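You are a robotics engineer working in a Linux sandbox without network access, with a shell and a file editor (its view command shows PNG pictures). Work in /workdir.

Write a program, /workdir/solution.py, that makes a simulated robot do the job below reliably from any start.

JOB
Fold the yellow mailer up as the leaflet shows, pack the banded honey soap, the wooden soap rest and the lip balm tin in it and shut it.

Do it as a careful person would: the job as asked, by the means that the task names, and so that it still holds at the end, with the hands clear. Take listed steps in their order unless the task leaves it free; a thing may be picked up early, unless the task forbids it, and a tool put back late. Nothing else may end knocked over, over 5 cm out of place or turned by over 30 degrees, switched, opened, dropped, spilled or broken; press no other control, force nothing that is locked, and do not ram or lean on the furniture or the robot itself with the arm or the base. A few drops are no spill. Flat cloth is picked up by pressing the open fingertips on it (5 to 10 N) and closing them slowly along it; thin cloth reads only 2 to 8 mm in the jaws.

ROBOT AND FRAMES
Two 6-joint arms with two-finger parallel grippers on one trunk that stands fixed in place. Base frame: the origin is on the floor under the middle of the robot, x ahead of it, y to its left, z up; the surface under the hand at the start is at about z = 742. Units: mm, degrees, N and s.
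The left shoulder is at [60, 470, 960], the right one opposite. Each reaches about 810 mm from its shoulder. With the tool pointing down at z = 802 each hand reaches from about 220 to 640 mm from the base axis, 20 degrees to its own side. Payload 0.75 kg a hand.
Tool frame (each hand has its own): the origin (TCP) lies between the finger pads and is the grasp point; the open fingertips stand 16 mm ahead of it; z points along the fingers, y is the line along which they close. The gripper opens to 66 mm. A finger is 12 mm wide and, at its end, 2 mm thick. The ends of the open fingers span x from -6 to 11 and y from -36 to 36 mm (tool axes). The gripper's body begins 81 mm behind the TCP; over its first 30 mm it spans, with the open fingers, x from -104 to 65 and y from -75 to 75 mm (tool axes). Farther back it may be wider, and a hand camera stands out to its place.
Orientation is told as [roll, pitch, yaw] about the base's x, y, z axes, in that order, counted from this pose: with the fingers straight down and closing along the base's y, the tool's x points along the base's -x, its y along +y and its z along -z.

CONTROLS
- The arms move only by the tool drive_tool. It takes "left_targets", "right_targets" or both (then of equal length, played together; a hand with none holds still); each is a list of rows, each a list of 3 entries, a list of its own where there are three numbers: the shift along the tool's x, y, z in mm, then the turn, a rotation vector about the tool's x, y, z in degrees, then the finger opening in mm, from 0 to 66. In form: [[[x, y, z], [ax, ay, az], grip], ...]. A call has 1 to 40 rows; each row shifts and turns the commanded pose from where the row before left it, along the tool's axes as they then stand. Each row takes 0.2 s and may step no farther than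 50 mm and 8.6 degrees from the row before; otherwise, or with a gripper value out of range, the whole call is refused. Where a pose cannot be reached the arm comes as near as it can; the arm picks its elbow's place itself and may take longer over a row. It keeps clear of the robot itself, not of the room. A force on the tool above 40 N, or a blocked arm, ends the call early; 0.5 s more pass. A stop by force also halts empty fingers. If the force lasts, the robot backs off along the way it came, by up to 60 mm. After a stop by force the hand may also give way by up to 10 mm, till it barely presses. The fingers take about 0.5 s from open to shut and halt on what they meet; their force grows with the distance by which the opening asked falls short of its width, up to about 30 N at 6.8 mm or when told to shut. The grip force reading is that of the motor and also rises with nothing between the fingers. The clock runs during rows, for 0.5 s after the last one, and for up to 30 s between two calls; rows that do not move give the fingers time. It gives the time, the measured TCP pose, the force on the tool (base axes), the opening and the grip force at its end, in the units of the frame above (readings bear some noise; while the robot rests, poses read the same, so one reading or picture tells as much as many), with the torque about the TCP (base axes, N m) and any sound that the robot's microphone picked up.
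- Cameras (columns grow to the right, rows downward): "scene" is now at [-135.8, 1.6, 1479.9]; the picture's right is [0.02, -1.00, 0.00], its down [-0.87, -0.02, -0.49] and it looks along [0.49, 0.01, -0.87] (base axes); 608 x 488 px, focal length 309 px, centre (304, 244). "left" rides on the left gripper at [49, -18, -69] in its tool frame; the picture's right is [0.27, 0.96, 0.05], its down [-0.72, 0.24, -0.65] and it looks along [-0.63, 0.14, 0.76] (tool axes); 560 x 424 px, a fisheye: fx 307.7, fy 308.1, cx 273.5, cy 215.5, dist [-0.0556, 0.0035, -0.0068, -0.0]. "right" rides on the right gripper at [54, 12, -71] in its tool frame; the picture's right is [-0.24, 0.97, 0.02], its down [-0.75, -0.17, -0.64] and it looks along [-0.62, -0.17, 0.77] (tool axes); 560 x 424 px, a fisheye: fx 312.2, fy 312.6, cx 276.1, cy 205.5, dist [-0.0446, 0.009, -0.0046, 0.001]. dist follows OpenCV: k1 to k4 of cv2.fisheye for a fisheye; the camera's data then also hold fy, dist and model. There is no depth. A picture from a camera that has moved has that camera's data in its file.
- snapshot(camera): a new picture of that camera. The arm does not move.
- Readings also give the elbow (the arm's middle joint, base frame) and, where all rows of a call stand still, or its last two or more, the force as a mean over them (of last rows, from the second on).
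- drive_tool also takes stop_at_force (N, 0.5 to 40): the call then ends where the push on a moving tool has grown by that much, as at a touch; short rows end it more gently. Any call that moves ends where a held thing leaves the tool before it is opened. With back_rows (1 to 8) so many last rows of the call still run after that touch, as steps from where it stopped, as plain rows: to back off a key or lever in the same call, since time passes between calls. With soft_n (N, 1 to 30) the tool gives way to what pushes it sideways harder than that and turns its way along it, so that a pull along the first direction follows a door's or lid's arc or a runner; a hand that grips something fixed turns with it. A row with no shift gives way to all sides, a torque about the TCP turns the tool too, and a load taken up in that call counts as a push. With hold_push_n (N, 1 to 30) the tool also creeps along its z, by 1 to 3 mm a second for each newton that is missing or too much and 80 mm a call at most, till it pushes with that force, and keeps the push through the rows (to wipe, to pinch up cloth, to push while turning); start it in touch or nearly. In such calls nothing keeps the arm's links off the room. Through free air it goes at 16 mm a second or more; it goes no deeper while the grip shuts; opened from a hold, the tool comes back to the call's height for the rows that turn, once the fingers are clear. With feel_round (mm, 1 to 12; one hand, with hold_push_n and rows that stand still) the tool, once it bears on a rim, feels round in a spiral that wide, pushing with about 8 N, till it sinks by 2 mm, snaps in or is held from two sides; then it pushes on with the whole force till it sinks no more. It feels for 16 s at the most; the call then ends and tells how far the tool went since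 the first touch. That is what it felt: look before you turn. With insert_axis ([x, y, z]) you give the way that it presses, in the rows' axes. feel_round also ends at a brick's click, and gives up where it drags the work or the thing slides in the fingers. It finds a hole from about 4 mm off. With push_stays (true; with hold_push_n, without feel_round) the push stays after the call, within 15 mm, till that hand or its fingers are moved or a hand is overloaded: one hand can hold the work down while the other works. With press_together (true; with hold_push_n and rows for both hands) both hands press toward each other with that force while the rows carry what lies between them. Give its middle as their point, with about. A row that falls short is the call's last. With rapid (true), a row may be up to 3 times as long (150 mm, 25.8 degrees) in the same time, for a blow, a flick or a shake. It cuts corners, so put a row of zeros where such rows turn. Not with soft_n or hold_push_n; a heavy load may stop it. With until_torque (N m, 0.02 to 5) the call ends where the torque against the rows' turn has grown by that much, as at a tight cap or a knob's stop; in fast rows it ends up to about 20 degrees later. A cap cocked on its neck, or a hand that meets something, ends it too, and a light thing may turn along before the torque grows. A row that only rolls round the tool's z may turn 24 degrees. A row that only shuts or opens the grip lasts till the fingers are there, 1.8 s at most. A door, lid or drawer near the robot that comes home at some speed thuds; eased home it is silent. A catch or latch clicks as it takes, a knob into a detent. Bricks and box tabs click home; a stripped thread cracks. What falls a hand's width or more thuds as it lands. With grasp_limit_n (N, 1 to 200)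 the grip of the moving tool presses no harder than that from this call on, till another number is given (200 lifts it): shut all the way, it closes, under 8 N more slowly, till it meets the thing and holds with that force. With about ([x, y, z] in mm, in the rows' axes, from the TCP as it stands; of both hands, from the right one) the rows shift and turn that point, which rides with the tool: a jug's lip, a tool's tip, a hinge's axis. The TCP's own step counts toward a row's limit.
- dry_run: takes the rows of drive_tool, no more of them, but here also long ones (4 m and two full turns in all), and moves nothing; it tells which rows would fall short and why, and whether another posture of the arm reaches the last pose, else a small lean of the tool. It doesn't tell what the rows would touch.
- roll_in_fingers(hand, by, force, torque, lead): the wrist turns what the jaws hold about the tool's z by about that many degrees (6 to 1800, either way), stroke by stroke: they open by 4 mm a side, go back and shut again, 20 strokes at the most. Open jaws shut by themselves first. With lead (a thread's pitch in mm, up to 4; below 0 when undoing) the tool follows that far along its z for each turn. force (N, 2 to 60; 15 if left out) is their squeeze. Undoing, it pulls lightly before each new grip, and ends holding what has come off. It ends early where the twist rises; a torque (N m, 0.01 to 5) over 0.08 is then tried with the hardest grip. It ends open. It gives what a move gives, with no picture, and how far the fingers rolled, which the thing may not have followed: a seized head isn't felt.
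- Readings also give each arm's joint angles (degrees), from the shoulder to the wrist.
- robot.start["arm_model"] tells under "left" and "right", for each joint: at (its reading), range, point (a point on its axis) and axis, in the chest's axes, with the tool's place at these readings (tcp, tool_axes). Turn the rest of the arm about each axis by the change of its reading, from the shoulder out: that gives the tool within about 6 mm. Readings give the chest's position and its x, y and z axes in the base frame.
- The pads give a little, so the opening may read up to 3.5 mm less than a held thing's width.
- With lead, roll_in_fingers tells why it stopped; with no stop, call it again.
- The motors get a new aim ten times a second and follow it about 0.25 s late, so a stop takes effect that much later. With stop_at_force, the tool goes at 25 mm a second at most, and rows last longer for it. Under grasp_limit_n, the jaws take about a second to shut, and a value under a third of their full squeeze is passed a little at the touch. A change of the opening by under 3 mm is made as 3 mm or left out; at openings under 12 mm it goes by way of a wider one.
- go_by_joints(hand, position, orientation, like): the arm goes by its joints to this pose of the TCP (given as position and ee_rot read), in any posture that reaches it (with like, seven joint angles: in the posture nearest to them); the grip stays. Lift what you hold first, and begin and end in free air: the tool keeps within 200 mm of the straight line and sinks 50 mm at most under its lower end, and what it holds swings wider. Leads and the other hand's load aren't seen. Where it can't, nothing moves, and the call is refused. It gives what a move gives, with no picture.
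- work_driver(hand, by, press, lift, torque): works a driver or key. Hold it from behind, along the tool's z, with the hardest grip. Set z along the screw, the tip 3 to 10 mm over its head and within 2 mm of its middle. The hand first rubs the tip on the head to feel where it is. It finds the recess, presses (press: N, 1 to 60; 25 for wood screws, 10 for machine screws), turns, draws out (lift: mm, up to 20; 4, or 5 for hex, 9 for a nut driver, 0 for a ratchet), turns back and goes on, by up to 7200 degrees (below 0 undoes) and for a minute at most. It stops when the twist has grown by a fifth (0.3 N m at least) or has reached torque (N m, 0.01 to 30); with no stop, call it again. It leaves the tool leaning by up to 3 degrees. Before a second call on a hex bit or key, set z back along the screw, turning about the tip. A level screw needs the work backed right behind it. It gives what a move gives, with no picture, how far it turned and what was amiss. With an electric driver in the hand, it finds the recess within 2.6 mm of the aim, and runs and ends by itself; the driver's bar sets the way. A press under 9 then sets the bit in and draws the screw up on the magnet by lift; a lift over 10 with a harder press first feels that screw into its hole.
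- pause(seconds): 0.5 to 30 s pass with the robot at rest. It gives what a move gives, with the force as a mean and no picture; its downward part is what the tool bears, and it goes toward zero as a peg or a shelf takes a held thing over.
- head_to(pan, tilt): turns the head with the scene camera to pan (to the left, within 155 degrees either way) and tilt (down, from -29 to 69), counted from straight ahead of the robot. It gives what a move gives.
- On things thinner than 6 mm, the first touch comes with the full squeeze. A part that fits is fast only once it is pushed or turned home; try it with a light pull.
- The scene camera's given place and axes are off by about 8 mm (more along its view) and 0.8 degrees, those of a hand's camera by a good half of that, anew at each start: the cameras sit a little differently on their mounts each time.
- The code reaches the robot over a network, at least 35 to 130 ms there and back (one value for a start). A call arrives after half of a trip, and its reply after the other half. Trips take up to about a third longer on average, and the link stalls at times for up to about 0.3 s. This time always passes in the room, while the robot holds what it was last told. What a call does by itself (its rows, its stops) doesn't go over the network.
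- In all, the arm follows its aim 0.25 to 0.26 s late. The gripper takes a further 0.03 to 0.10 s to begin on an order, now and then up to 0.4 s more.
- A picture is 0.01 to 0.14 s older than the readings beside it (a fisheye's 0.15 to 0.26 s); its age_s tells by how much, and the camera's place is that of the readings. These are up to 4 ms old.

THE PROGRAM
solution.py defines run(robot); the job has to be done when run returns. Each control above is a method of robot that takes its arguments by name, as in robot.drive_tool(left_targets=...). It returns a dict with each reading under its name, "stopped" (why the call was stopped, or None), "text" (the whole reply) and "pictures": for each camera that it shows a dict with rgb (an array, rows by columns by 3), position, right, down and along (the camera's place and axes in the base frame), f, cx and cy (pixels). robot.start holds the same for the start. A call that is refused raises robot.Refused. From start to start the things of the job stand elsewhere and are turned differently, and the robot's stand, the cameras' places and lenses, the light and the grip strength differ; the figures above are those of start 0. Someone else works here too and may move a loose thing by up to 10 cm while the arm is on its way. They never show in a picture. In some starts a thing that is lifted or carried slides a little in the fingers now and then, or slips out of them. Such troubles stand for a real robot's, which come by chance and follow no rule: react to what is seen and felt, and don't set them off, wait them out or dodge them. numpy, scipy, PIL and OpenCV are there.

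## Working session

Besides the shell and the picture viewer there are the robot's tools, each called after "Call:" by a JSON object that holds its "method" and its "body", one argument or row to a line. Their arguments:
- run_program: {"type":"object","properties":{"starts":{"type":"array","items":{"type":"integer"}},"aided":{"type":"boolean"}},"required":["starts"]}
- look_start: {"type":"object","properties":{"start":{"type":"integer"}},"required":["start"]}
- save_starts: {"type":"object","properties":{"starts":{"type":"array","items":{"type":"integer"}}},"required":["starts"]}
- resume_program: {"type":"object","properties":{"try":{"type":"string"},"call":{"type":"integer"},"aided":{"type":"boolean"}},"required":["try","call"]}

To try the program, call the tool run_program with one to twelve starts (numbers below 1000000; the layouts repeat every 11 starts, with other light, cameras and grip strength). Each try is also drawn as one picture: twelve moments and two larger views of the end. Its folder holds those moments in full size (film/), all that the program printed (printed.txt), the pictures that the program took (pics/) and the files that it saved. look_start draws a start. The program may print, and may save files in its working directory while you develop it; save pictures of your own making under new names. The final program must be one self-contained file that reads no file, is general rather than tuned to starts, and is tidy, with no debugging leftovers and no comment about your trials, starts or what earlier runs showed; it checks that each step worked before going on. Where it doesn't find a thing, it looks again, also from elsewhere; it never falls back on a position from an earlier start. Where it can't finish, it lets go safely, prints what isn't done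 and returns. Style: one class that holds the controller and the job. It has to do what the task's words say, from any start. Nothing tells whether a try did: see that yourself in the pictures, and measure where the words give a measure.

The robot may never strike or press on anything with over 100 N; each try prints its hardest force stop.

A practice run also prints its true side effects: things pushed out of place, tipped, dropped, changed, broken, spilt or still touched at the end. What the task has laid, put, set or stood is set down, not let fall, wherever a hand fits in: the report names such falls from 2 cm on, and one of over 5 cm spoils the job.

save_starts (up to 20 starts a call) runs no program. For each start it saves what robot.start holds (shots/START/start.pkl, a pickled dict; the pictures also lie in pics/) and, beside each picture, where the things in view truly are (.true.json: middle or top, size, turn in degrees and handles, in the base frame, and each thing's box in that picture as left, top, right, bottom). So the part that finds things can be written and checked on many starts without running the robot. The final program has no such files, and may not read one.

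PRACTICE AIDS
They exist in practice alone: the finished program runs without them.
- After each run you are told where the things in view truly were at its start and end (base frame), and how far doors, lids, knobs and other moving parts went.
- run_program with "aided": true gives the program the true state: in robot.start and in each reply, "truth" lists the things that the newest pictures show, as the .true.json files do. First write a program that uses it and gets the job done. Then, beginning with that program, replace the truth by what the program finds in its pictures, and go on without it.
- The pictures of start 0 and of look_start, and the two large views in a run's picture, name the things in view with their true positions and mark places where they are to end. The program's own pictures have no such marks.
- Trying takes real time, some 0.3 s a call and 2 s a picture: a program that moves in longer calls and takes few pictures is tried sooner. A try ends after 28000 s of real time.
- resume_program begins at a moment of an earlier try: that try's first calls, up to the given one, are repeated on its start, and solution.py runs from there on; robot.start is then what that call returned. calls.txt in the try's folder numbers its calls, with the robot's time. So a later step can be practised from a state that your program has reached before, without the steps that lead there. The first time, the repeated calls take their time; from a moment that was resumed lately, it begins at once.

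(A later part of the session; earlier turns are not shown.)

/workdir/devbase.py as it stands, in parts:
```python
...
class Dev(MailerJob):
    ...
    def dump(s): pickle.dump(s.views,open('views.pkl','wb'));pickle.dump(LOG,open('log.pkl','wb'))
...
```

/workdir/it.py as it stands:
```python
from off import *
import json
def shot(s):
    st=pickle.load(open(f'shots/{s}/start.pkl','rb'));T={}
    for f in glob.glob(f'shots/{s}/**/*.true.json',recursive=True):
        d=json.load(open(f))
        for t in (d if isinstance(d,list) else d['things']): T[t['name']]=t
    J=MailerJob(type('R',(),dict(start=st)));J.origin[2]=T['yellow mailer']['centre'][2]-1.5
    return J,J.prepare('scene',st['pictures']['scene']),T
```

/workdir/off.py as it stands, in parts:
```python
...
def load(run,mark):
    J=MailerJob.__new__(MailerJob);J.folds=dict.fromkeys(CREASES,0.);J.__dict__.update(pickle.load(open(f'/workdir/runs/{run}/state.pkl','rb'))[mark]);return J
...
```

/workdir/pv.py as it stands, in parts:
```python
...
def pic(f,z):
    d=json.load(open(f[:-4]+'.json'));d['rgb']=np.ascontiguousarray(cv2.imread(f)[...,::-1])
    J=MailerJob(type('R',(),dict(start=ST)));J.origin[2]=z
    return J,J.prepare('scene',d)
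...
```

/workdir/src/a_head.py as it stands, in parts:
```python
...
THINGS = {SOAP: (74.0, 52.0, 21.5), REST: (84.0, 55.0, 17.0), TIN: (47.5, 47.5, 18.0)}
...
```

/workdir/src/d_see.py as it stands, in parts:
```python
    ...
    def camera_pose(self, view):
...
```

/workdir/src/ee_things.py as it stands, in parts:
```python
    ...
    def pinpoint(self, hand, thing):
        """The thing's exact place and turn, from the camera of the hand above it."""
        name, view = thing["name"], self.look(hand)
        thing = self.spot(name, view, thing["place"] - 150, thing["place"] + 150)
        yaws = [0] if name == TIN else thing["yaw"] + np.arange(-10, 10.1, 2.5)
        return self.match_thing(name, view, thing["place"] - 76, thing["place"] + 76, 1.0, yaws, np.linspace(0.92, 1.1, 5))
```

Call:
{"method": "run_program", "body": {
  "starts": [130,131,134,137],
  "aided": true
}}

```text
start 130: the program ran to its end; ended at 257 s after 150 calls; force stops 0; side effects: none; picture: runs/085_start130/film.png
truly, at the start (base frame, mm): yellow mailer middle [364.0, 71.0, 732.0], turned -77.0 degrees; banded honey soap middle [410.0, 439.0, 742.0], turned 116.0 degrees; yellow mailer inside top [368.0, 72.0, 734.0], turned -77.0 degrees; wooden soap rest middle [544.0, -169.0, 740.0], turned -102.0 degrees; lip balm tin middle [427.0, -184.0, 739.0], turned -75.0 degrees; yellow mailer left outer wall middle [334.0, 205.0, 732.0], turned to -0.0 degrees (shut 90.0, open 0.0); yellow mailer left wall top middle [326.0, 238.0, 732.0], turned to 0.0 degrees (shut 90.0, open 0.0); yellow mailer left back ear middle [419.0, 214.0, 732.0], turned to 0.0 degrees (shut 90.0, open 0.0); yellow mailer left inner wall middle [319.0, 271.0, 732.0], turned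 to 0.0 degrees (shut 90.0, open 0.0); yellow mailer left front ear middle [253.0, 177.0, 732.0], turned to -0.0 degrees (shut 90.0, open 0.0); yellow mailer left lid wing middle [505.0, 224.0, 732.0], turned to 0.0 degrees (shut 90.0, open 0.0); yellow mailer back wall middle [448.0, 90.0, 732.0], turned to -0.0 degrees (shut 90.0, open 0.0); yellow mailer right front ear middle [310.0, -72.0, 732.0], turned to -0.0 degrees (shut 90.0, open 0.0); yellow mailer right wall top middle [402.0, -96.0, 732.0], turned to 0.0 degrees (shut 90.0, open 0.0); yellow mailer right outer wall middle [395.0, -63.0, 732.0], turned to 0.0 degrees (shut 90.0, open 0.0); yellow mailer right inner wall middle [410.0, -129.0, 732.0], turned to 0.0 degrees (shut 90.0, open 0.0)
truly, at the end (base frame, mm): yellow mailer middle [366.0, 72.0, 732.0], turned -77.0 degrees; banded honey soap middle [410.0, 439.0, 742.0], turned 116.0 degrees; yellow mailer inside top [370.0, 73.0, 734.0], turned -77.0 degrees; wooden soap rest middle [544.0, -169.0, 740.0], turned -102.0 degrees; lip balm tin middle [427.0, -184.0, 739.0], turned -75.0 degrees; yellow mailer left inner wall middle [319.0, 272.0, 733.0], turned to 0.0 degrees (shut 90.0, open 0.0); yellow mailer left wall top middle [327.0, 239.0, 732.0], turned to 0.2 degrees (shut 90.0, open 0.0); yellow mailer left outer wall middle [335.0, 206.0, 732.0], turned to -0.0 degrees (shut 90.0, open 0.0); kitchen roll middle [433.0, 637.0, 846.0], turned -45.0 degrees; yellow mailer left front ear middle [255.0, 177.0, 732.0], turned to 0.0 degrees (shut 90.0, open 0.0); yellow mailer left back ear middle [420.0, 215.0, 732.0], turned to 0.0 degrees (shut 90.0, open 0.0); yellow mailer left lid wing middle [506.0, 226.0, 732.0], turned to 0.0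 degrees (shut 90.0, open 0.0); yellow mailer right inner wall middle [413.0, -127.0, 732.0], turned to -0.0 degrees (shut 90.0, open 0.0); yellow mailer right wall top middle [406.0, -95.0, 732.0], turned to 0.0 degrees (shut 90.0, open 0.0); yellow mailer right front ear middle [313.0, -71.0, 732.0], turned to 0.0 degrees (shut 90.0, open 0.0); yellow mailer front wall middle [283.0, 52.0, 732.0], turned to 0.0 degrees (shut 90.0, open 0.0)
truly, parts that move: yellow mailer left outer wall turns from 90 (shut) to 0 (open) degrees: -0 at the start, -0 to -0 on the way, -0 at the end; yellow mailer left wall top turns from 90 (shut) to 0 (open) degrees: 0 at the start, 0 to 0.2 on the way, 0.2 at the end; yellow mailer left back ear turns from 90 (shut) to 0 (open) degrees: 0 at the start, 0 to 0 on the way, 0 at the end; yellow mailer left inner wall turns from 90 (shut) to 0 (open) degrees: 0 at the start, 0 to 0 on the way, 0 at the end; yellow mailer left front ear turns from 90 (shut) to 0 (open) degrees: -0 at the start, -0 to -0 on the way, 0 at the end; yellow mailer left lid wing turns from 90 (shut) to 0 (open) degrees: 0 at the start, 0 to 0 on the way, 0 at the end; yellow mailer back wall turns from 90 (shut) to 0 (open) degrees: -0 at the start, -0 to -0 on the way, -0 at the end; yellow mailer right front ear turns from 90 (shut) to 0 (open) degrees: -0 at the start, -0 to -0 on the way, 0 at the end

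start 131: the program ran to its end; ended at 472 s after 223 calls; force stops 0; side effects: none; picture: runs/085_start131/film.png
truly, at the start (base frame, mm): yellow mailer middle [368.0, 118.0, 733.0], turned -85.0 degrees; banded honey soap middle [434.0, 523.0, 742.0], turned 175.0 degrees; yellow mailer inside top [373.0, 118.0, 734.0], turned -85.0 degrees; wooden soap rest middle [546.0, -174.0, 740.0], turned -18.0 degrees; lip balm tin middle [383.0, -188.0, 741.0], turned -109.0 degrees; yellow mailer right inner wall middle [384.0, -73.0, 733.0], turned to 0.0 degrees (shut 90.0, open 0.0); yellow mailer right wall top middle [382.0, -43.0, 733.0], turned to 0.0 degrees (shut 90.0, open 0.0); yellow mailer right front ear middle [297.0, -12.0, 733.0], turned to -0.0 degrees (shut 90.0, open 0.0); yellow mailer right outer wall middle [379.0, -12.0, 733.0], turned to -0.0 degrees (shut 90.0, open 0.0); yellow mailer right back ear middle [460.0, 2.0, 733.0], turned to 0.0 degrees (shut 90.0, open 0.0); yellow mailer left back ear middle [440.0, 248.0, 733.0], turned to 0.0 degrees (shut 90.0, open 0.0); yellow mailer left wall top middle [355.0, 279.0, 733.0], turned to 0.0 degrees (shut 90.0, open 0.0); yellow mailer left inner wall middle [353.0, 310.0, 733.0], turned to 0.0 degrees (shut 90.0, open 0.0); yellow mailer left outer wall middle [358.0, 248.0, 733.0], turned to -0.0 degrees (shut 90.0, open 0.0); yellow mailer left lid wing middle [524.0, 243.0, 733.0], turned to 0.0 degrees (shut 90.0, open 0.0); yellow mailer front wall middle [286.0, 111.0, 733.0], turned to 0.0 degrees (shut 90.0, open 0.0)
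truly, at the end (base frame, mm): yellow mailer middle [378.0, 9.0, 733.0], turned -90.0 degrees; banded honey soap middle [434.0, 523.0, 742.0], turned 175.0 degrees; yellow mailer inside top [382.0, 9.0, 734.0], turned -90.0 degrees; wooden soap rest middle [541.0, -213.0, 740.0], turned 1.0 degrees; lip balm tin middle [446.0, -263.0, 741.0], turned -109.0 degrees; yellow mailer right inner wall middle [379.0, -183.0, 733.0], turned to -0.0 degrees (shut 90.0, open 0.0); yellow mailer left inner wall middle [377.0, 201.0, 733.0], turned to -0.0 degrees (shut 90.0, open 0.0); yellow mailer left front ear middle [308.0, 132.0, 755.0], turned to 0.0 degrees (shut 90.0, open 0.0); yellow mailer left wall top middle [377.0, 170.0, 733.0], turned to 0.1 degrees (shut 90.0, open 0.0); yellow mailer right wall top middle [379.0, -153.0, 733.0], turned to 0.1 degrees (shut 90.0, open 0.0); yellow mailer right front ear middle [309.0, -115.0, 755.0], turned to 0.0 degrees (shut 90.0, open 0.0); yellow mailer left lid wing middle [469.0, 121.0, 836.0], turned to 0.1 degrees (shut 90.0, open 0.0); yellow mailer right lid wing middle [470.0, -102.0, 836.0], turned to 0.2 degrees (shut 90.0, open 0.0); yellow mailer left outer wall middle [377.0, 139.0, 733.0], turned to 0.0 degrees (shut 90.0, open 0.0); yellow mailer right outer wall middle [378.0, -122.0, 733.0], turned to 0.2 degrees (shut 90.0, open 0.0); yellow mailer left back ear middle [442.0, 132.0, 758.0], turned to 0.0 degrees (shut 90.0, open 0.0)
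truly, parts that move: yellow mailer right inner wall turns from 90 (shut) to 0 (open) degrees: 0 at the start, 0 to 0 on the way, -0 at the end; yellow mailer right wall top turns from 90 (shut) to 0 (open) degrees: 0 at the start, 0 to 0.1 on the way, 0.1 at the end; yellow mailer right front ear turns from 90 (shut) to 0 (open) degrees: -0 at the start, -0 to -0 on the way, 0 at the end; yellow mailer right outer wall turns from 90 (shut) to 0 (open) degrees: -0 at the start, -1.2 to 0.6 on the way, 0.2 at the end; yellow mailer right back ear turns from 90 (shut) to 0 (open) degrees: 0 at the start, 0 to 0.3 on the way, 0.2 at the end; yellow mailer left back ear turns from 90 (shut) to 0 (open) degrees: 0 at the start, -0.2 to 0 on the way, 0 at the end; yellow mailer left wall top turns from 90 (shut) to 0 (open) degrees: 0 at the start, 0 to 0.2 on the way, 0.1 at the end; yellow mailer left inner wall turns from 90 (shut) to 0 (open) degrees: 0 at the start, 0 to 0 on the way, -0 at the end

start 134: the program ran to its end; ended at 370 s after 172 calls; force stops 0; side effects: none; picture: runs/085_start134/film.png
truly, at the start (base frame, mm): yellow mailer middle [325.0, -35.0, 741.0], turned -122.0 degrees; banded honey soap middle [470.0, 340.0, 750.0], turned -89.0 degrees; yellow mailer inside top [328.0, -37.0, 742.0], turned -122.0 degrees; wooden soap rest middle [403.0, -341.0, 748.0], turned -111.0 degrees; lip balm tin middle [329.0, -299.0, 748.0], turned -118.0 degrees; yellow mailer left front ear middle [314.0, 109.0, 741.0], turned to -0.0 degrees (shut 90.0, open 0.0); yellow mailer left outer wall middle [392.0, 73.0, 741.0], turned to -0.0 degrees (shut 90.0, open 0.0); yellow mailer left wall top middle [410.0, 103.0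, 741.0], turned to 0.0 degrees (shut 90.0, open 0.0); yellow mailer left inner wall middle [428.0, 131.0, 741.0], turned to 0.0 degrees (shut 90.0, open 0.0); surface cleaner bottle middle [544.0, -536.0, 852.0], turned 90.0 degrees; yellow mailer front wall middle [252.0, 11.0, 741.0], turned to 0.0 degrees (shut 90.0, open 0.0); yellow mailer left back ear middle [459.0, 20.0, 741.0], turned to 0.0 degrees (shut 90.0, open 0.0); yellow mailer right lid wing middle [414.0, -216.0, 741.0], turned to 0.0 degrees (shut 90.0, open 0.0); yellow mailer back wall middle [398.0, -80.0, 741.0], turned to -0.0 degrees (shut 90.0, open 0.0); yellow mailer right back ear middle [335.0, -178.0, 741.0], turned to 0.0 degrees (shut 90.0, open 0.0); yellow mailer tuck flap middle [539.0, -168.0, 741.0], turned to -0.0 degrees (shut 90.0, open 0.0)
truly, at the end (base frame, mm): yellow mailer middle [387.0, 3.0, 741.0], turned -91.0 degrees; banded honey soap middle [470.0, 340.0, 750.0], turned -89.0 degrees; yellow mailer inside top [392.0, 3.0, 742.0], turned -91.0 degrees; wooden soap rest middle [403.0, -341.0, 748.0], turned -111.0 degrees; lip balm tin middle [310.0, -315.0, 748.0], turned -118.0 degrees; yellow mailer left inner wall middle [392.0, 198.0, 741.0], turned to -0.0 degrees (shut 90.0, open 0.0); yellow mailer right inner wall middle [383.0, -192.0, 741.0], turned to -0.0 degrees (shut 90.0, open 0.0); yellow mailer left front ear middle [319.0, 121.0, 766.0], turned to 0.0 degrees (shut 90.0, open 0.0); yellow mailer left wall top middle [391.0, 164.0, 741.0], turned to 0.2 degrees (shut 90.0, open 0.0); yellow mailer right wall top middle [383.0, -158.0, 741.0], turned to 0.2 degrees (shut 90.0, open 0.0); yellow mailer right front ear middle [313.0, -112.0,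 766.0], turned to 0.0 degrees (shut 90.0, open 0.0); yellow mailer left lid wing middle [486.0, 108.0, 850.0], turned to 0.1 degrees (shut 90.0, open 0.0); yellow mailer right lid wing middle [481.0, -107.0, 850.0], turned to 0.2 degrees (shut 90.0, open 0.0); yellow mailer left outer wall middle [391.0, 130.0, 741.0], turned to 0.0 degrees (shut 90.0, open 0.0); yellow mailer right outer wall middle [384.0, -124.0, 741.0], turned to 0.1 degrees (shut 90.0, open 0.0); yellow mailer left back ear middle [456.0, 118.0, 768.0], turned to 0.0 degrees (shut 90.0, open 0.0)
truly, parts that move: yellow mailer left front ear turns from 90 (shut) to 0 (open) degrees: -0 at the start, -0 to -0 on the way, 0 at the end; yellow mailer left outer wall turns from 90 (shut) to 0 (open) degrees: -0 at the start, -2.5 to 0.2 on the way, 0 at the end; yellow mailer left wall top turns from 90 (shut) to 0 (open) degrees: 0 at the start, 0 to 0.2 on the way, 0.2 at the end; yellow mailer left inner wall turns from 90 (shut) to 0 (open) degrees: 0 at the start, 0 to 0 on the way, -0 at the end; yellow mailer front wall turns from 90 (shut) to 0 (open) degrees: 0 at the start, -21.5 to 113.8 on the way, 57 at the end; yellow mailer left back ear turns from 90 (shut) to 0 (open) degrees: 0 at the start, -0.4 to 0.1 on the way, 0 at the end; yellow mailer right lid wing turns from 90 (shut) to 0 (open) degrees: 0 at the start, 0 to 0.2 on the way, 0.2 at the end; yellow mailer back wall turns from 90 (shut) to 0 (open) degrees: -0 at the start, -0 to 137.6 on the way, 69.4 at the end

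start 137: the program ran to its end; ended at 460 s after 217 calls; force stops 0; side effects: none; picture: runs/085_start137/film.png
truly, at the start (base frame, mm): yellow mailer middle [359.0, 95.0, 743.0], turned -140.0 degrees; banded honey soap middle [340.0, 411.0, 752.0], turned -4.0 degrees; yellow mailer inside top [361.0, 92.0, 744.0], turned -140.0 degrees; wooden soap rest middle [499.0, -246.0, 750.0], turned -101.0 degrees; lip balm tin middle [368.0, -230.0, 750.0], turned -104.0 degrees; yellow mailer right lid wing middle [392.0, -106.0, 743.0], turned to 0.0 degrees (shut 90.0, open 0.0); yellow mailer right back ear middle [327.0, -44.0, 743.0], turned to 0.0 degrees (shut 90.0, open 0.0); yellow mailer lid middle [471.0, -37.0, 743.0], turned to -0.0 degrees (shut 90.0, open 0.0); yellow mailer tuck flap middle [525.0, -100.0, 743.0], turned to -0.0 degrees (shut 90.0, open 0.0); yellow mailer left front ear middle [390.0, 235.0, 743.0], turned to -0.0 degrees (shut 90.0, open 0.0); yellow mailer front wall middle [302.0, 162.0, 743.0], turned to 0.0 degrees (shut 90.0, open 0.0); yellow mailer left outer wall middle [453.0, 176.0, 743.0], turned to -0.0 degrees (shut 90.0, open 0.0); yellow mailer back wall middle [416.0, 29.0, 743.0], turned to -0.0 degrees (shut 90.0, open 0.0); yellow mailer left wall top middle [480.0, 199.0, 743.0], turned to 0.0 degrees (shut 90.0, open 0.0); yellow mailer left inner wall middle [506.0, 221.0, 743.0], turned to 0.0 degrees (shut 90.0, open 0.0); yellow mailer right outer wall middle [264.0, 15.0, 743.0], turned to -0.0 degrees (shut 90.0, open 0.0)
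truly, at the end (base frame, mm): yellow mailer middle [393.0, 12.0, 743.0], turned -92.0 degrees; banded honey soap middle [340.0, 411.0, 752.0], turned -4.0 degrees; yellow mailer inside top [397.0, 11.0, 744.0], turned -92.0 degrees; wooden soap rest middle [472.0, -297.0, 750.0], turned 0.0 degrees; lip balm tin middle [362.0, -314.0, 750.0], turned -105.0 degrees; yellow mailer left inner wall middle [399.0, 205.0, 743.0], turned to -0.0 degrees (shut 90.0, open 0.0); yellow mailer right inner wall middle [386.0, -182.0, 743.0], turned to -0.0 degrees (shut 90.0, open 0.0); yellow mailer left front ear middle [324.0, 128.0, 768.0], turned to -0.0 degrees (shut 90.0, open 0.0); yellow mailer left wall top middle [398.0, 171.0, 743.0], turned to 0.1 degrees (shut 90.0, open 0.0); yellow mailer right wall top middle [388.0, -148.0, 743.0], turned to 0.1 degrees (shut 90.0, open 0.0); yellow mailer right front ear middle [317.0, -100.0, 768.0], turned to 0.0 degrees (shut 90.0, open 0.0); yellow mailer left outer wall middle [397.0, 136.0, 743.0], turned to 0.2 degrees (shut 90.0, open 0.0); yellow mailer left lid wing middle [494.0, 113.0, 854.0], turned to 0.1 degrees (shut 90.0, open 0.0); yellow mailer right lid wing middle [487.0, -97.0, 854.0], turned to 0.1 degrees (shut 90.0, open 0.0); yellow mailer right outer wall middle [389.0, -113.0, 743.0], turned to 0.0 degrees (shut 90.0, open 0.0); yellow mailer left back ear middle [463.0, 124.0, 771.0], turned to 0.0 degrees (shut 90.0, open 0.0)
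truly, parts that move: yellow mailer right lid wing turns from 90 (shut) to 0 (open) degrees: 0 at the start, 0 to 0.1 on the way, 0.1 at the end; yellow mailer right back ear turns from 90 (shut) to 0 (open) degrees: 0 at the start, 0 to 0.2 on the way, 0.2 at the end; yellow mailer lid turns from 90 (shut) to 0 (open) degrees: -0 at the start, -0 to 0.7 on the way, 0.2 at the end; yellow mailer tuck flap turns from 90 (shut) to 0 (open) degrees: -0 at the start, -0 to -0 on the way, -0 at the end; yellow mailer left front ear turns from 90 (shut) to 0 (open) degrees: -0 at the start, -0 to -0 on the way, -0 at the end; yellow mailer front wall turns from 90 (shut) to 0 (open) degrees: 0 at the start, -24.1 to 114.4 on the way, 57.8 at the end; yellow mailer left outer wall turns from 90 (shut) to 0 (open) degrees: -0 at the start, -2.5 to 0.4 on the way, 0.2 at the end; yellow mailer back wall turns from 90 (shut) to 0 (open) degrees: -0 at the start, -0 to 137.5 on the way, 69.5 at the end
```

```bash
cd /workdir && ./s 085_start130 -1 0 210 | sed 's/<[^>]*>//g' | head -60; for s in 131 134 137; do echo "## $s"; ./s 085_start$s -1 0 190 | grep -E " loc |rag_blank|felt|lift_e|HIND|RETRY" | sed 's/<[^>]*>//g; s/g0:[0-9]* //g'; done
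```

```text
>> -1
16 felt: L[15 139 -9] m[0 0 3] F[-2 6 16] g0:18 R[15 -137 -7] m[0 2 5] F[-11 -8 17] g0:18
adjust 15 0.18
adjust 15 0.18
SURVEY [363.4 70.9 730.4] 13 [214.4 111.3 62. ] [-2.6 -1.1 -1.6]
58 hover: R[-5 -266 236] m[-1 3 -9] F[-3 -1 0] g66:0 
59 lower: R[-5 -268 117] m[-1 1 -8] F[0 1 2] g66:0 
62 pin tin 0.61>0.43 [256. -258.] y0 w44 err[-168.4 -72.9] y75 w51.0
67 pin tin 0.43>0.38 [179. -258.] y0 w52 err[-245.4 -72.9] y75 w51.0
67 HINDERED: the lip balm tin is no longer where it was seen
While setting the lip balm tin aside: the lip balm tin is no longer where it was seen.
68 back_off: L[0 308 298] m[1 0 -4] F[-2 0 -1] g66:0 
69 back_off: R[-182 -295 98] m[0 0 -1] F[-1 1 2] g66:0 
70 back_off: L[10 306 390] m[1 0 -8] F[-2 1 -2] g66:0 
71 back_off: L[31 251 390] m[1 1 -8] F[-1 1 -1] g66:0 
73 back_off: R[-175 -298 200] m[-1 -1 2] F[1 0 -1] g66:0 
74 back_off: R[-93 -268 215] m[-1 -3 0] F[-2 -1 0] g66:0 
Not right yet after setting the lip balm tin aside.
RETRY setting the lip balm tin aside
86 pin tin 0.61>0.43 [256. -258.] y0 w44 err[-168.4 -72.9] y75 w51.0
91 pin tin 0.43>0.39 [179. -256.] y0 w52 err[-245.4 -70.9] y75 w51.0
91 HINDERED: the lip balm tin is no longer where it was seen
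While setting the lip balm tin aside: the lip balm tin is no longer where it was seen.
92 back_off: L[-2 308 293] m[0 0 -4] F[1 -1 0] g66:0 
93 back_off: R[-178 -293 100] m[2 1 0] F[-2 -2 0] g66:0 
94 back_off: L[6 308 391] m[0 2 -2] F[-1 1 -1] g66:0 
95 back_off: L[29 253 391] m[-1 3 -2] F[-1 1 -2] g66:0 
97 back_off: R[-171 -293 204] m[-1 2 3] F[1 0 -2] g66:0 
98 back_off: R[-94 -262 214] m[-2 3 -1] F[-1 -1 0] g66:0 
Not right yet after setting the lip balm tin aside.
RETRY setting the lip balm tin aside
110 pin tin 0.61>0.43 [255. -257.] y0 w44 err[-169.4 -71.9] y75 w51.0
115 pin tin 0.43>0.38 [179. -257.] y0 w52 err[-245.4 -71.9] y75 w51.0
115 HINDERED: the lip balm tin is no longer where it was seen
While setting the lip balm tin aside: the lip balm tin is no longer where it was seen.
116 back_off: L[-2 309 299] m[0 0 0] F[-1 0 1] g66:0 
117 back_off: R[-182 -294 99] m[0 0 0] F[0 1 1] g66:0 
118 back_off: L[6 307 400] m[1 0 1] F[-2 1 -2] g66:0 
119 back_off: L[32 253 400] m[2 3 0] F[-2 2 -2] g66:0 
121 back_off: R[-175 -295 202] m[-1 1 3] F[1 1 -1] g66:0 
122 back_off: R[-93 -265 215] m[-1 0 0] F[-1 -2 0] g66:0 
Not right yet after setting the lip balm tin aside.
RETRY setting the lip balm tin aside
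134 pin tin 0.62>0.44 [255. -254.] y0 w44 err[-169.4 -68.9] y75 w51.0
139 pin tin 0.44>0.39 [179. -254.] y0 w52 err[-245.4 -68.9] y75 w51.0
139 HINDERED: the lip balm tin is no longer where it was seen
While setting the lip balm tin aside: the lip balm tin is no longer where it was seen.
140 back_off: L[2 307 299] m[1 0 0] F[-1 2 -1] g66:0 
141 back_off: R[-180 -292 98] m[0 -1 -1] F[0 0 1] g66:0 
142 back_off: L[7 307 398] m[-2 2 -1] F[-1 1 -2] g66:0 
143 back_off: L[27 252 398] m[-3 1 -1] F[-1 3 -2] g66:0 
145 back_off: R[-175 -295 199] m[-3 -2 2] F[1 1 -2] g66:0 
146 back_off: R[-93 -267 214] m[-1 -2 -1] F[-2 -1 -1] g66:0 
Not right yet after setting the lip balm tin aside.
EXC Unfinished('setting the lip balm tin aside did not work') [('lay_out', 'self.make_room()'), ('make_room', 'self.step(f"setting the {name} aside", partial(sel'), ('step', 'MailerJob.step(s,what,a,done,**k)')
. 
## 131
16 felt: L[15 130 -9] m[0 2 3] F[-3 6 18] R[13 -129 -8] m[-2 0 4] F[-6 -7 10] g0:19
92 HINDERED: the fingers missed the wooden soap rest
RETRY setting the wooden soap rest aside
135 loc a0.81 375,113,4 
140 felt: L[15 131 3] m[0 1 5] F[-4 5 19]  R[16 -130 3] m[1 0 5] F[-10 -12 14]  
141 rag_blank: L[18 136 2] m[3 4 -1] F[-2 7 12]  R[15 -131 4] m[-1 0 1] F[2 8 11]  box[3 12 0] y-1 
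147 loc a0.82 385,11,0 
RETRY drawing the blank into place
152 felt: L[16 131 2] m[1 1 4] F[-5 5 14]  R[15 -131 3] m[0 -1 5] F[-5 -6 16]  
153 rag_blank: L[17 131 3] m[1 1 0] F[-1 7 14]  R[15 -132 4] m[0 -1 0] F[3 7 12]  
159 loc a0.81 384,1,0 
198 loc a0.82 384,0,0 
202 loc a0.75 385,-2,0 
203 lift_edge: L[-82 -21 10] m[4 4 -5] F[0 0 0] g66:0 
204 lift_edge: L[-78 -25 2] m[-2 0 0] F[-7 3 1] g66:1  
205 lift_edge: L[-63 -24 69] m[-3 1 -5] F[-6 0 -2] g66:2 box[5 2 21] y0 t22 bw=22 fw=5
206 lift_edge: L[-92 -23 74] m[-2 2 -5] F[3 -3 -2] g66:0 box[1 2 2] y0 t3 bw=3 fw=0
223 loc a0.85 385,3,0 fw59 bw71
## 134
15 felt: L[15 127 -1] m[0 -1 7] F[-9 3 14] R[17 -129 0] m[2 0 0] F[0 -2 9] g0:23
84 loc a0.80 328,-34,-32 
89 felt: L[16 126 3] m[1 -1 5] F[-7 1 14]  R[88 -113 3] m[1 -5 -3] F[0 -4 12]  
90 rag_blank: L[20 132 3] m[4 6 0] F[4 -6 13]  R[83 -111 3] m[-5 2 0] F[-12 -8 20]  box[-3 2 0] y-5 
96 loc a0.81 387,2,-4 
RETRY drawing the blank into place
101 felt: L[15 128 3] m[0 1 5] F[-4 5 13]  R[16 -129 3] m[1 -1 5] F[-5 -6 17]  
102 rag_blank: L[14 130 3] m[-1 2 0] F[7 -1 12]  R[11 -126 3] m[-5 2 0] F[-12 -4 20]  box[-3 2 0] y-2 
108 loc a0.82 387,2,-1 
147 loc a0.81 387,3,-1 
151 loc a0.76 387,2,-1 
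153 lift_edge: L[-84 -26 3] m[-1 -1 1] F[-7 4 2] g66:1  
154 lift_edge: L[-69 -26 75] m[-2 -1 -1] F[-6 1 -2] g66:1 box[4 1 21] y0 t22 bw=22 fw=6
155 lift_edge: L[-93 -24 78] m[4 1 -4] F[2 -4 0] g66:0 box[0 1 2] y0 t2 bw=2 fw=0
172 loc a0.88 389,5,-1 fw59 bw70
## 137
14 felt: L[15 125 3] m[0 0 7] F[-7 -2 16] R[87 -107 0] m[0 -1 4] F[3 -6 10] g0:26
91 HINDERED: the fingers missed the wooden soap rest
RETRY setting the wooden soap rest aside
129 loc a0.78 357,97,-50 
134 felt: L[15 129 3] m[0 4 5] F[-5 -1 10]  R[86 -106 3] m[-2 -1 1] F[0 -2 13]  
135 rag_blank: L[15 130 3] m[0 1 0] F[5 3 8]  R[81 -100 3] m[-6 6 0] F[-8 -1 16]  box[-4 13 0] y-5 
141 loc a0.78 387,12,-5 
RETRY drawing the blank into place
146 felt: L[16 127 3] m[1 2 5] F[-4 3 10]  R[15 -125 3] m[0 0 5] F[-5 -8 17]  
147 rag_blank: L[17 131 3] m[1 4 0] F[-1 8 17]  R[6 -120 3] m[-8 5 0] F[-11 0 20]  box[-2 7 0] y-3 
153 loc a0.79 390,6,-3 
192 loc a0.77 391,6,-3 
196 loc a0.74 392,5,-3 
197 lift_edge: L[-88 -22 12] m[7 3 -4] F[0 0 1] g66:0 
198 lift_edge: L[-86 -26 5] m[-2 -1 2] F[-10 8 8] g66:1  box[0 1 0] y1 
199 lift_edge: L[-72 -25 73] m[-4 0 -5] F[-7 2 -1] g66:1 box[4 1 20] y1 t20 bw=20 fw=7
200 lift_edge: L[-95 -23 77] m[3 2 -6] F[2 -4 -1] g66:0 box[0 1 2] y1 t2 bw=2 fw=0
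217 loc a0.87 393,12,-2 fw59 bw70
```

```bash
cd /workdir && cat pt.py pv.py; for s in 131 137; do ./s 085_start$s -1 -1 170 | grep -B8 -A3 "HINDERED" | sed 's/<[^>]*>//g'; ./s 085_start$s -1 -1 170 | grep " pin "; done; ls runs/085_start130/pics/*right.png | sed 's/.*\///' | tr '\n' ' '
```

```text
from off import *
import final_v2 as O
from multiprocessing import Pool
def one(run):
    out=[]
    try: S=pickle.load(open(f'runs/{run}/state.pkl','rb'))['0']
    except Exception: return out
    for v in pickle.load(open(f'runs/{run}/views.pkl','rb')):
        if 'group' in v or v['camera']=='scene' or not v['state']['zero']['left'].any(): continue
        for n in THINGS:
            if n not in v['truth']: continue
            c=np.array(v['truth'][n]['centre'])+S['toff'][0];r=[]
            for K in (O.MailerJob,MailerJob):
                J=K.__new__(K);J.__dict__.update(S);J.__dict__.update(v['state']);h=v['camera']
                p,R=J.forward(h,v['joints'][h]+J.zero[h]);tip=p+R@TIP
                if np.linalg.norm(tip[:2]-c[:2])>25 or abs(tip[2]-J.origin[2]-100)>15: break
                w=dict(v);w['colour']=J.balanced(w);J.look=lambda h:w
                t=J.pinpoint(h,dict(name=n,place=tip[:2]));r+=[100*t['score'],*(t['place']-c[:2]),t['size'][1]-sorted(v['truth'][n]['size'][:2])[0]]
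            if r: out.append((n,r))
    return out
if __name__=='__main__':
    R=sum(Pool(2).map(one,[d[5:] for d in sorted(glob.glob('runs/06[479]*')+glob.glob('runs/071*'))]),[])
    for n in THINGS:
        a=np.array([r for m,r in R if m==n]);print(n,len(a),'\n mean',a.mean(0),'\n sd',a.std(0),'\n min',a.min(0),'\n max',a.max(0))
from it import *
def pic(f,z):
    d=json.load(open(f[:-4]+'.json'));d['rgb']=np.ascontiguousarray(cv2.imread(f)[...,::-1])
    J=MailerJob(type('R',(),dict(start=ST)));J.origin[2]=z
    return J,J.prepare('scene',d)
ST=pickle.load(open('shots/0/start.pkl','rb'))
def masks(v):
    m=np.zeros_like(v['rgb']);m[v['clear']]=(60,60,160);m[v['mat']]=(0,140,0);m[v['card']]=(255,220,0);return m
72 set_aside: R[43 -386 63] m[-1 0 -2] F[0 0 -2] g66:0 
81 hover: R[147 -299 233] m[-1 7 -12] F[-4 -3 -1] g66:0 
82 lower: R[146 -301 117] m[-2 5 -8] F[1 0 1] g66:0 
85 pin rest 0.86>0.85 [551. -179.] y162 w56 err[-1.4 0.7] y1 w56.0
89 lower: R[153 -306 13] m[0 -1 -1] F[0 0 1] g66:0 
90 lower: R[154 -306 9] m[1 -1 4] F[-5 -3 8] g66:0 
91 pick: R[155 -302 8] m[1 3 3] F[-1 -1 4] g9:25 
92 pick: R[152 -307 59] m[-1 -2 -6] F[0 0 -3] g66:0 
92 HINDERED: the fingers missed the wooden soap rest
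While setting the wooden soap rest aside: the fingers missed the wooden soap rest.
93 back_off: L[-66 262 298] m[0 0 0] F[-1 0 1] g66:0 
94 back_off: R[153 -308 55] m[1 -1 -4] F[4 3 -1] g66:0 
62 pin tin 0.83>0.84 [387. -192.] y0 w44 err[-2.4 0.3] y-70 w45.0
85 pin rest 0.86>0.85 [551. -179.] y162 w56 err[-1.4 0.7] y1 w56.0
111 pin rest 0.85>0.85 [582. -139.] y158 w56 err[-1.4 0.7] y-1 w56.0
114 pin rest 0.85>0.84 [582. -139.] y158 w56 err[-1.4 0.7] y-1 w56.0
70 set_aside: R[315 -259 66] m[-1 1 1] F[0 0 -2] g66:0 
79 hover: R[342 -113 237] m[-6 4 -8] F[0 -3 -2] g66:0 
80 lower: R[346 -114 119] m[-2 3 -6] F[0 1 1] g66:0 
83 pin rest 0.84>0.83 [497. -244.] y80 w56 err[-1.1 0.3] y1 w56.0
88 lower: R[349 -113 16] m[-1 2 2] F[-1 1 0] g66:0 
89 lower: R[351 -112 10] m[1 2 5] F[0 1 5] g66:0 
90 pick: R[351 -115 5] m[1 0 0] F[-1 -2 1] g0:23 
91 pick: R[350 -116 65] m[0 -1 0] F[0 1 -2] g66:0 
91 HINDERED: the fingers missed the wooden soap rest
While setting the wooden soap rest aside: the fingers missed the wooden soap rest.
92 back_off: L[-249 128 285] m[2 1 -2] F[2 1 0] g66:0 
93 back_off: R[350 -115 65] m[0 0 0] F[1 4 -1] g66:0 
60 pin tin 0.79>0.81 [366. -229.] y0 w44 err[-1.1 0.7] y-76 w44.0
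83 pin rest 0.84>0.83 [497. -244.] y80 w56 err[-1.1 0.3] y1 w56.0
110 pin rest 0.84>0.84 [426. -254.] y85 w56 err[-1.1 0.3] y0 w56.0
000_right.png 048_right.png 051_right.png 054_right.png 057_right.png 059_right.png 062_right.png 065_right.png 078_right.png 084_right.png 105_right.png 111_right.png 132_right.png 138_right.png 159_right.png 165_right.png 
```

View /workdir/runs/085_start130/pics/078_right.png

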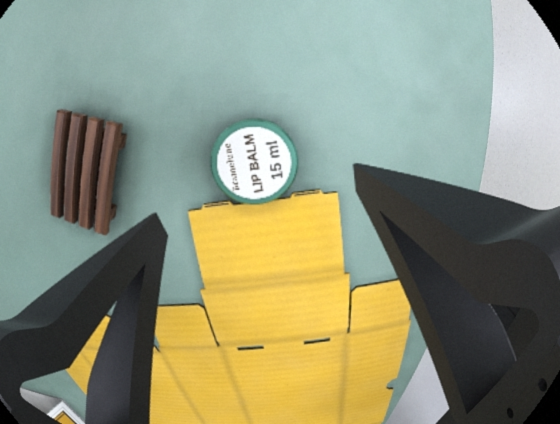

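```bash
cd /workdir && cat off.py it.py | head -60; cat ft.py
```

```text
"""offline helpers: J = job object with a saved state"""
import pickle,glob,numpy as np,cv2
np.set_printoptions(precision=1,suppress=True,linewidth=200)
exec(''.join(open(f).read() for f in sorted(glob.glob('/workdir/src/*.py'))))
exec(open('/workdir/hull.py').read())
def load(run,mark):
    J=MailerJob.__new__(MailerJob);J.folds=dict.fromkeys(CREASES,0.);J.__dict__.update(pickle.load(open(f'/workdir/runs/{run}/state.pkl','rb'))[mark]);return J
def save(im,n='m'): cv2.imwrite(f'/workdir/view/{n}.png',np.ascontiguousarray(im[...,::-1]))
def chk(J,h,st,grip=0,folds=None,tag='',lim=8):
    q=J.joints_for(h,st['tip'],st['axes']);w=st['tip']-st['axes'][:,2]*216
    print(tag,h[0],'str %.0f'%J.stretch(h,st['tip'],st['axes']),'wx %.0f'%w[0],'q',q[3:].round().astype(int),near(J,h,st['tip'],st['axes'],st.get('grip',grip),folds,lim))
import sys
class Dry(MailerJob):
    """plays steps with perfect tracking and reports environment / joint / hand-hand trouble"""
    def __init__(s,X=380,Y=0,size=(212,114,61),z=735,yaw=0,folds={},show=False):
        st=pickle.load(open('/workdir/shots/0/start.pkl','rb'));MailerJob.__init__(s,type('R',(),dict(start=st)))
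        s.origin=np.array([X,Y,z],float);s.size=np.array(size,float);s.yaw=yaw;s.touches=[0];s.folds.update(folds);s.show=show
        for h in HANDS: s.aim[h]=s.command[h]=s.joints_for(h,np.array([320,300*SIDE[h]+.8*Y,z+150.]),s.attitude(h,0,0,-60))
        s.aims={h:[] for h in HANDS};print('##',X,Y,size)
    def read_joints(s,h): return s.aim[h] if hasattr(s,'aims') else MailerJob.read_joints(s,h)
    def motor_aim(s,h): s.aims[h].append(s.aim[h]);return MailerJob.motor_aim(s,h)
    def locate(s,*a,**k): pass
    def settle(s,*a,**k): pass
    def dwell(s,*a,**k): pass
    def move_both(s,st,step=30.,free=False,**o):
        f=sys._getframe(1)
        while f.f_code.co_name=='move': f=f.f_back
        s.aims={h:[s.aim[h]] for h in HANDS};P={h:s.plan(h,p,step) for h,p in st.items()};w={}
        def low(k,v,lim):
            if v<lim: w[k]=min(w.get(k,1e9),round(v))
        n=max(map(len,P.values()))
        for k in range(n):
            S={}
            for h in HANDS:
                A=s.aims[h];q=A[min(k+1,len(A)-1)];g=P[h][min(k,len(P[h])-1)][1] if h in P else s.grip[h]
                p,R=s.forward(h,q);S[h]=(p+R@TIP,R,g)
                if h not in P: continue
                m=np.minimum(q-JOINT_LOW,JOINT_HIGH-q);low(f'{h[0]} q{m.argmin()+1}lim',m.min(),3);low(h[0]+' q5',q[4],14);low(h[0]+' jump',-np.abs(q-A[min(k,len(A)-1)]).max(),-22)
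                b=S[h][0]-110*R[:,2]
                if b[2]<900: low(h[0]+' keepout',b[0],245)
                for nm,C in cloud(s,h,*S[h]).items():
                    if nm[0]!='f': low(f'{h[0]} {nm}/table',C[:,2].min()-s.origin[2],24)
                    low(f'{h[0]} {nm}/plat',np.hypot(np.maximum(C[:,0]-170,0),np.maximum(np.abs(C[:,2]-815)-20,0)).min(),12)
            if k%2==0 or k==n-1: d=apart(s,S['left'],S['right']);low(f'hands {d[1]}/{d[2]}',d[0],14)
        for h in P: s.grip[h]=P[h][-1][1]
        if w or s.show: print(f.f_code.co_name,f.f_lineno-f.f_code.co_firstlineno,n,w,*[(s.in_mailer(s.aimed(h)[0]).round(),s.aim[h].round(),near(s,h,*s.aimed(h),s.grip[h])) for h in P if s.show])
CASES=[(380,0,(212,114,61)),(380,100,(186,113,54)),(390,100,(210,99,58))]
class Rec(Dry):
    """records the stations' end poses of a step"""
    def __init__(s,*a,**k):
        import io,contextlib
        with contextlib.redirect_stdout(io.StringIO()): Dry.__init__(s,*a,**k)
        s.rec={h:[] for h in HANDS}
    def move_both(s,st,step=30.,free=False,**o):
        for h,P in st.items():
            for p in P:
                s.grip[h]=s.plan(h,[p],step)[-1][1];s.rec[h].append((*s.aimed(h),s.grip[h],s.aim[h]))
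def card_gap(J,h,tip,axes,grip,folds=None,skip=('base',)):
    best=(99,'','');PP=J.panels(folds)
    for k,P in cloud(J,h,tip,axes,grip).items():
from ct import *
import collections
real=MailerJob.inverse;D=collections.Counter()
def spy(hand,p,a,near):
    q=real(hand,p,a,near);other=np.r_[q[:3],(q[3:]*[1,-1,1]+[360,180,360])%360-180]
    new=min((q,other),key=lambda c:np.abs(c-near)[3:5].sum())
    if new is not q: D[(TAG,'lean %d'%(5*round(np.degrees(np.arccos(-a[2,2]))/5)))]+=1
    elif q[4]<0: D[(TAG,'neg')]+=1
    return q
MailerJob.inverse=staticmethod(spy)
for run in [d[5:] for d in sorted(glob.glob('runs/081*')+glob.glob('runs/071*'))]:
    S=pickle.load(open(f'runs/{run}/state.pkl','rb'))
    for k in range(17):
        if str(k) not in S: continue
        TAG='init';J=C();J.__dict__.update({a:b for a,b in S[str(k)].items() if a not in('robot','reading')});J.model=J.make_model();J.Q=[];J.tag=''
        J.expect_card=lambda h:None;J.step=lambda w,act,done,**k:(act(),J.aside(*HANDS));J.interior=lambda:(0,0)
        T=pickle.load(open(f'runs/{run}/views.pkl','rb'))[30]['truth'] if k==10 else T if k>10 else None
        J.find=lambda n:dict(name=n,place=np.array(T[n]['centre'][:2])+J.toff[0][:2],yaw=T[n]['yaw'],score=1,size=np.array(THINGS[n]));J.pick=lambda h,t:(J.hover(h,t,0),J.lower(h,t['place'],J.aimed(h)[1],5,15))[0]
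        TAG,act=list(J.stages())[1:][k];TAG=TAG+(' '+run[-4:] if 'pack' in TAG else '');act()
for k,v in D.items(): print(k,v)
```

```bash
cd /workdir && cat tt.py; cat lt.py | head -30; cat runs/085_start130/pics/078_right.json; ls runs | sed 's/_.*//' | uniq -c | tail -16 | tr '\n' ' '
```

```text
from pv import *
import os
from multiprocessing import Pool
def cases():
    C=[]
    for s in sorted(map(int,os.listdir('shots'))):
        d=json.load(open(f'shots/{s}/pics/000_scene.true.json'));d=d if isinstance(d,list) else d['things']
        J,v,T=shot(s)
        if any(t['name']==TIN for t in d): C.append((s,J,v,T[TIN]['centre'][:2]))
    for n in('064','071','074','077','080'): C.append(('127/'+n,*pic(f'runs/075_start127/pics/{n}_scene.png',745.5),(343,-194)))
    return C
C=cases();x,y=np.mgrid[210:720:4.,-620:680:4.];L=[]
for s,J,v,c in C:
    px=J.project(v,np.stack([x,y,np.full_like(x,J.origin[2]+18)],-1))
    L.append(cv2.split(np.log(8+cv2.GaussianBlur(cv2.remap(v['colour'],px.astype(np.float32),None,cv2.INTER_LINEAR,borderValue=MAT.tolist()),(0,0),.95))))
def tpl(white,side,shift,cell=4.,width=47.5):
    X,Y=np.mgrid[-64:64.1:cell,-64:64.1:cell];o=np.hypot(X,Y)-.47*width;o2=np.minimum(np.hypot(X+shift,Y),np.hypot(X,Y))-.53*width
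    top=np.clip(.5-o/(cell+2),0,1)[...,None];body=np.clip(.5-o2/(cell+2),0,1)[...,None]
    p=top*white+(1-top)*body*side;a=o<7+3*cell;p=(p-p[a].mean(0))*a[...,None];return p/np.linalg.norm(p),a.astype(float)
def ev(V):
    R=[]
    for (s,J,v,c),(r,g,b) in zip(C,L):
        lay=[np.clip(r-g,-.4,.5),np.maximum(b-g,-.9),np.maximum(g,3.8)/2];own=((g>4.85)&(b-g>-.2)).astype(np.float32);S=-1
        for t in V:
            p,a=tpl(*t);sp=cv2.filter2D(sum(l**2 for l in lay),-1,a)-sum(cv2.filter2D(l,-1,a)**2 for l in lay)/a.sum()
            S=np.maximum(S,sum(cv2.filter2D(l,-1,p[...,k]) for k,l in enumerate(lay))/np.sqrt(sp+.002*a.sum())*np.minimum(cv2.filter2D(own,-1,a)/(.25*a.sum()),1))
        d=np.hypot(x-c[0],y-c[1]);R.append((S[d<45].max(),S[d>60].max()))
    R=np.array(R);o=np.argsort(R[:,0]-R[:,1])[:5]
    return f'{V}\n   true p0,5,50 {np.percentile(R[:,0],[0,5,50])*100} false p50,95,100 {np.percentile(R[:,1],[50,95,100])*100} '+' '.join('%s:%.2f/%.2f'%(C[k][0],*R[k]) for k in o)+f' g{R[-5:,0]*100}'
if __name__=='__main__':
    W=(.25,.1,.3);O=(W,(0,0,0),0);G=(-.25,-.05,-.25)
    print(*Pool(2).map(ev,[[O],[(W,G,0)],[(W,G,10)],[((.25,.1,.2),G,10)],[((.2,.1,.15),(-.15,0,-.4),10)],[((.2,.1,.2),(-.1,0,-.4),12)],[(W,G,10),((.08,.1,0),(-.1,0,-.5),10)],[O,((.08,.1,0),(-.1,0,-.5),10)]]),sep='\n')
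from it import *
import os
from multiprocessing import Pool
def one(s):
    J,v,T=shot(s)
    vis={t['name'] for t in (lambda d:d if isinstance(d,list) else d['things'])(json.load(open(f'shots/{s}/pics/000_scene.true.json')))}
    share=J.find_blank(v)
    x,y=np.mgrid[230:600:8.,-380:480:8.]
    px=J.project(v,np.stack([x,y,np.full_like(x,J.origin[2])],-1))
    g=J.sample(v['colour'][...,1],px);nc=J.sample(v['card'],px)<.5
    glare=np.percentile(g[nc],95)
    o={}
    for n in THINGS:
        t=J.spot(n,v)
        if n in vis:
            c=np.array(T[n]['centre'][:2]);o[n]=(t['score'],np.linalg.norm(t['place']-c))
    return s,share,glare,o
if __name__=='__main__':
    S=sorted(map(int,os.listdir('shots')))
    R=Pool(2).map(one,S);pickle.dump(R,open('view/lt.pkl','wb'))
    print('glare',np.percentile([r[2] for r in R],[10,50,75,90,95,100]))
    for s,share,glare,o in sorted(R,key=lambda r:-r[2]):
        bad={n[-4:]:'%.2f/%d'%x for n,x in o.items() if x[0]<.53 or x[1]>45}
        if bad or glare>165 or share<.4: print(s,'%.2f %d'%(share,glare),bad)
{"position": [416.4, -223.6, 911.6], "right": [-0.9966, -0.0737, 0.0359], "down": [-0.0512, 0.901, 0.4308], "along": [-0.0641, 0.4276, -0.9017], "f": 302.5, "cx": 270.4, "cy": 208.8, "fy": 302.9, "dist": [-0.0207, 0.007, -0.0047, -0.0004], "model": "fisheye", "age_s": 0.195}      1 065       1 066       5 067       1 068       2 069       1 070       5 071       5 072       5 073       6 074      11 075       4 081      11 082       3 083       4 084       4 085 
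```

```bash
cd /workdir && cat > pp.py <<'EOF'
"""all close-up pictures of the things, from every whole run"""
from pv import *
import os
from multiprocessing import Pool
Z={}
for s in range(11):
    d=json.load(open(f'shots/{s}/pics/000_scene.true.json'));d=d if isinstance(d,list) else d['things']
    Z[s]=[t for t in d if t['name']=='yellow mailer'][0]['centre'][2]-1.5
def files():
    F=[]
    for d in sorted(glob.glob('runs/06[4-9]*')+glob.glob('runs/0[7-9]*')):
        if not os.path.exists(d+'/calls.txt'): continue
        C=[l.split()[-1] for l in open(d+'/calls.txt')];P=[f for f in sorted(glob.glob(d+'/pics/*.png')) if '/000_' not in f]
        K=[k for k,c in enumerate(C) if c=='snapshot']
        if len(K)!=len(P): continue
        F+=[f for k,f in zip(K,P) if C[k-1]=='pause' and 'scene' not in f]
    return F
def close(f):
    J,v=pic(f,Z[int(f.split('start')[1].split('/')[0])%11]);J.look=lambda h:v
    p,R=J.camera_pose(v);ray=R@np.array([0,-.15,1]);return J,v,(p+ray*(J.origin[2]+18-p[2])/ray[2])[:2]
def one(f):
    J,v,c=close(f);o={}
    for n in THINGS:
        t=J.pinpoint('left',dict(name=n,place=c));o[n]=(t['score'],t['place']-c,t['yaw'],t['size'][1])
    return f,o
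if __name__=='__main__':
    R=Pool(2).map(one,files());pickle.dump(R,open('view/pp_%s.pkl'%sys.argv[1],'wb'));print(len(R))
EOF
time python3 pp.py v3; cat > pq.py <<'EOF'
import pickle,sys,numpy as np
R=pickle.load(open('view/pp_%s.pkl'%sys.argv[1],'rb'));S={};B=dict(pickle.load(open('view/pp_v3.pkl','rb')))
for f,o in R:
    near=[(x[0],n) for n,x in o.items() if np.linalg.norm(x[1])<45]
    if near: s,n=max(near);S.setdefault(n,[]).append((s,f[5:-4].replace('start','').replace('pics/',''),np.linalg.norm(o[n][1]-B[f][n][1]) if f in B else 0))
    else: print('none',f[5:],{n[-4:]:'%.2f/%d'%(x[0],np.linalg.norm(x[1])) for n,x in o.items()})
for n,L in S.items():
    L.sort();print(n,len(L),np.percentile([l[0] for l in L],[5,25,50,90]).round(2),['%.2f %s'%l[:2] for l in L[:6]],'shift',np.percentile([l[2] for l in L],[50,90,98]).round(1))
EOF
python3 pq.py v3
```

```text
Still running in the background as job /tmp/bash_jobs.1000/b7b053bf1135 (pid 15478).
```

```bash
cat /tmp/bash_jobs.1000/b7b053bf1135/stdout /tmp/bash_jobs.1000/b7b053bf1135/stderr | cut -c1-330 | tail -40
```

```text
298
none 069_start2/pics/404_left.png {'soap': '0.89/46', 'rest': '0.00/219', ' tin': '0.23/53'}
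none 069_start8/pics/440_right.png {'soap': '0.39/188', 'rest': '0.84/50', ' tin': '0.35/188'}
none 072_start102/pics/073_right.png {'soap': '0.32/214', 'rest': '0.02/157', ' tin': '0.79/45'}
none 072_start102/pics/102_right.png {'soap': '0.29/161', 'rest': '0.81/52', ' tin': '0.80/209'}
none 072_start102/pics/425_right.png {'soap': '0.31/271', 'rest': '0.80/51', ' tin': '0.72/211'}
none 073_start106/pics/401_right.png {'soap': '0.29/103', 'rest': '0.82/47', ' tin': '0.84/100'}
none 074_start111/pics/464_right.png {'soap': '0.30/238', 'rest': '0.88/50', ' tin': '0.78/87'}
none 074_start115/pics/439_left.png {'soap': '0.87/45', 'rest': '0.00/319', ' tin': '0.43/130'}
none 075_start119/pics/104_right.png {'soap': '0.37/228', 'rest': '0.83/51', ' tin': '0.13/123'}
none 075_start119/pics/437_right.png {'soap': '0.23/47', 'rest': '0.84/46', ' tin': '0.81/56'}
none 081_start1004/pics/434_right.png {'soap': '0.34/237', 'rest': '0.81/59', ' tin': '0.68/235'}
none 081_start1004/pics/439_right.png {'soap': '0.04/58', 'rest': '0.84/55', ' tin': '0.21/175'}
none 081_start1055/pics/104_right.png {'soap': '0.33/138', 'rest': '0.88/46', ' tin': '0.22/103'}
none 081_start1055/pics/487_right.png {'soap': '0.41/157', 'rest': '0.88/46', ' tin': '0.73/79'}
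none 082_start128/pics/400_left.png {'soap': '0.85/46', 'rest': '0.13/49', ' tin': '0.34/65'}
none 085_start130/pics/078_right.png {'soap': '0.32/50', 'rest': '0.51/120', ' tin': '0.46/172'}
none 085_start130/pics/084_right.png {'soap': '0.30/174', 'rest': '0.01/222', ' tin': '0.38/68'}
none 085_start130/pics/105_right.png {'soap': '0.32/47', 'rest': '0.89/119', ' tin': '0.46/175'}
none 085_start130/pics/111_right.png {'soap': '0.34/174', 'rest': '-0.00/319', ' tin': '0.39/70'}
none 085_start130/pics/132_right.png {'soap': '0.32/47', 'rest': '0.89/119', ' tin': '0.47/175'}
none 085_start130/pics/138_right.png {'soap': '0.30/174', 'rest': '0.01/216', ' tin': '0.38/67'}
none 085_start130/pics/159_right.png {'soap': '0.32/46', 'rest': '0.89/117', ' tin': '0.46/177'}
none 085_start130/pics/165_right.png {'soap': '0.33/173', 'rest': '0.00/178', ' tin': '0.39/68'}
lip balm tin 98 [0.66 0.79 0.83 0.86] ['0.58 081_127/470_right', '0.62 073_108/076_right', '0.63 081_127/073_right', '0.65 081_1055/075_right', '0.65 071_42/075_right', '0.66 075_119/076_right'] shift [0. 0. 0.]
banded honey soap 69 [0.82 0.86 0.88 0.91] ['0.79 081_1055/423_left', '0.81 081_1055/420_left', '0.81 081_1055/459_left', '0.82 081_1055/456_left', '0.83 072_101/405_left', '0.83 072_101/432_left'] shift [0. 0. 0.]
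wooden soap rest 108 [0.77 0.82 0.84 0.89] ['0.70 071_44/402_right', '0.73 075_117/399_right', '0.73 075_117/402_right', '0.73 072_103/431_right', '0.73 072_103/428_right', '0.77 069_2/439_right'] shift [0. 0. 0.]

real	10m7.384s
user	19m44.676s
sys	0m1.017s
```

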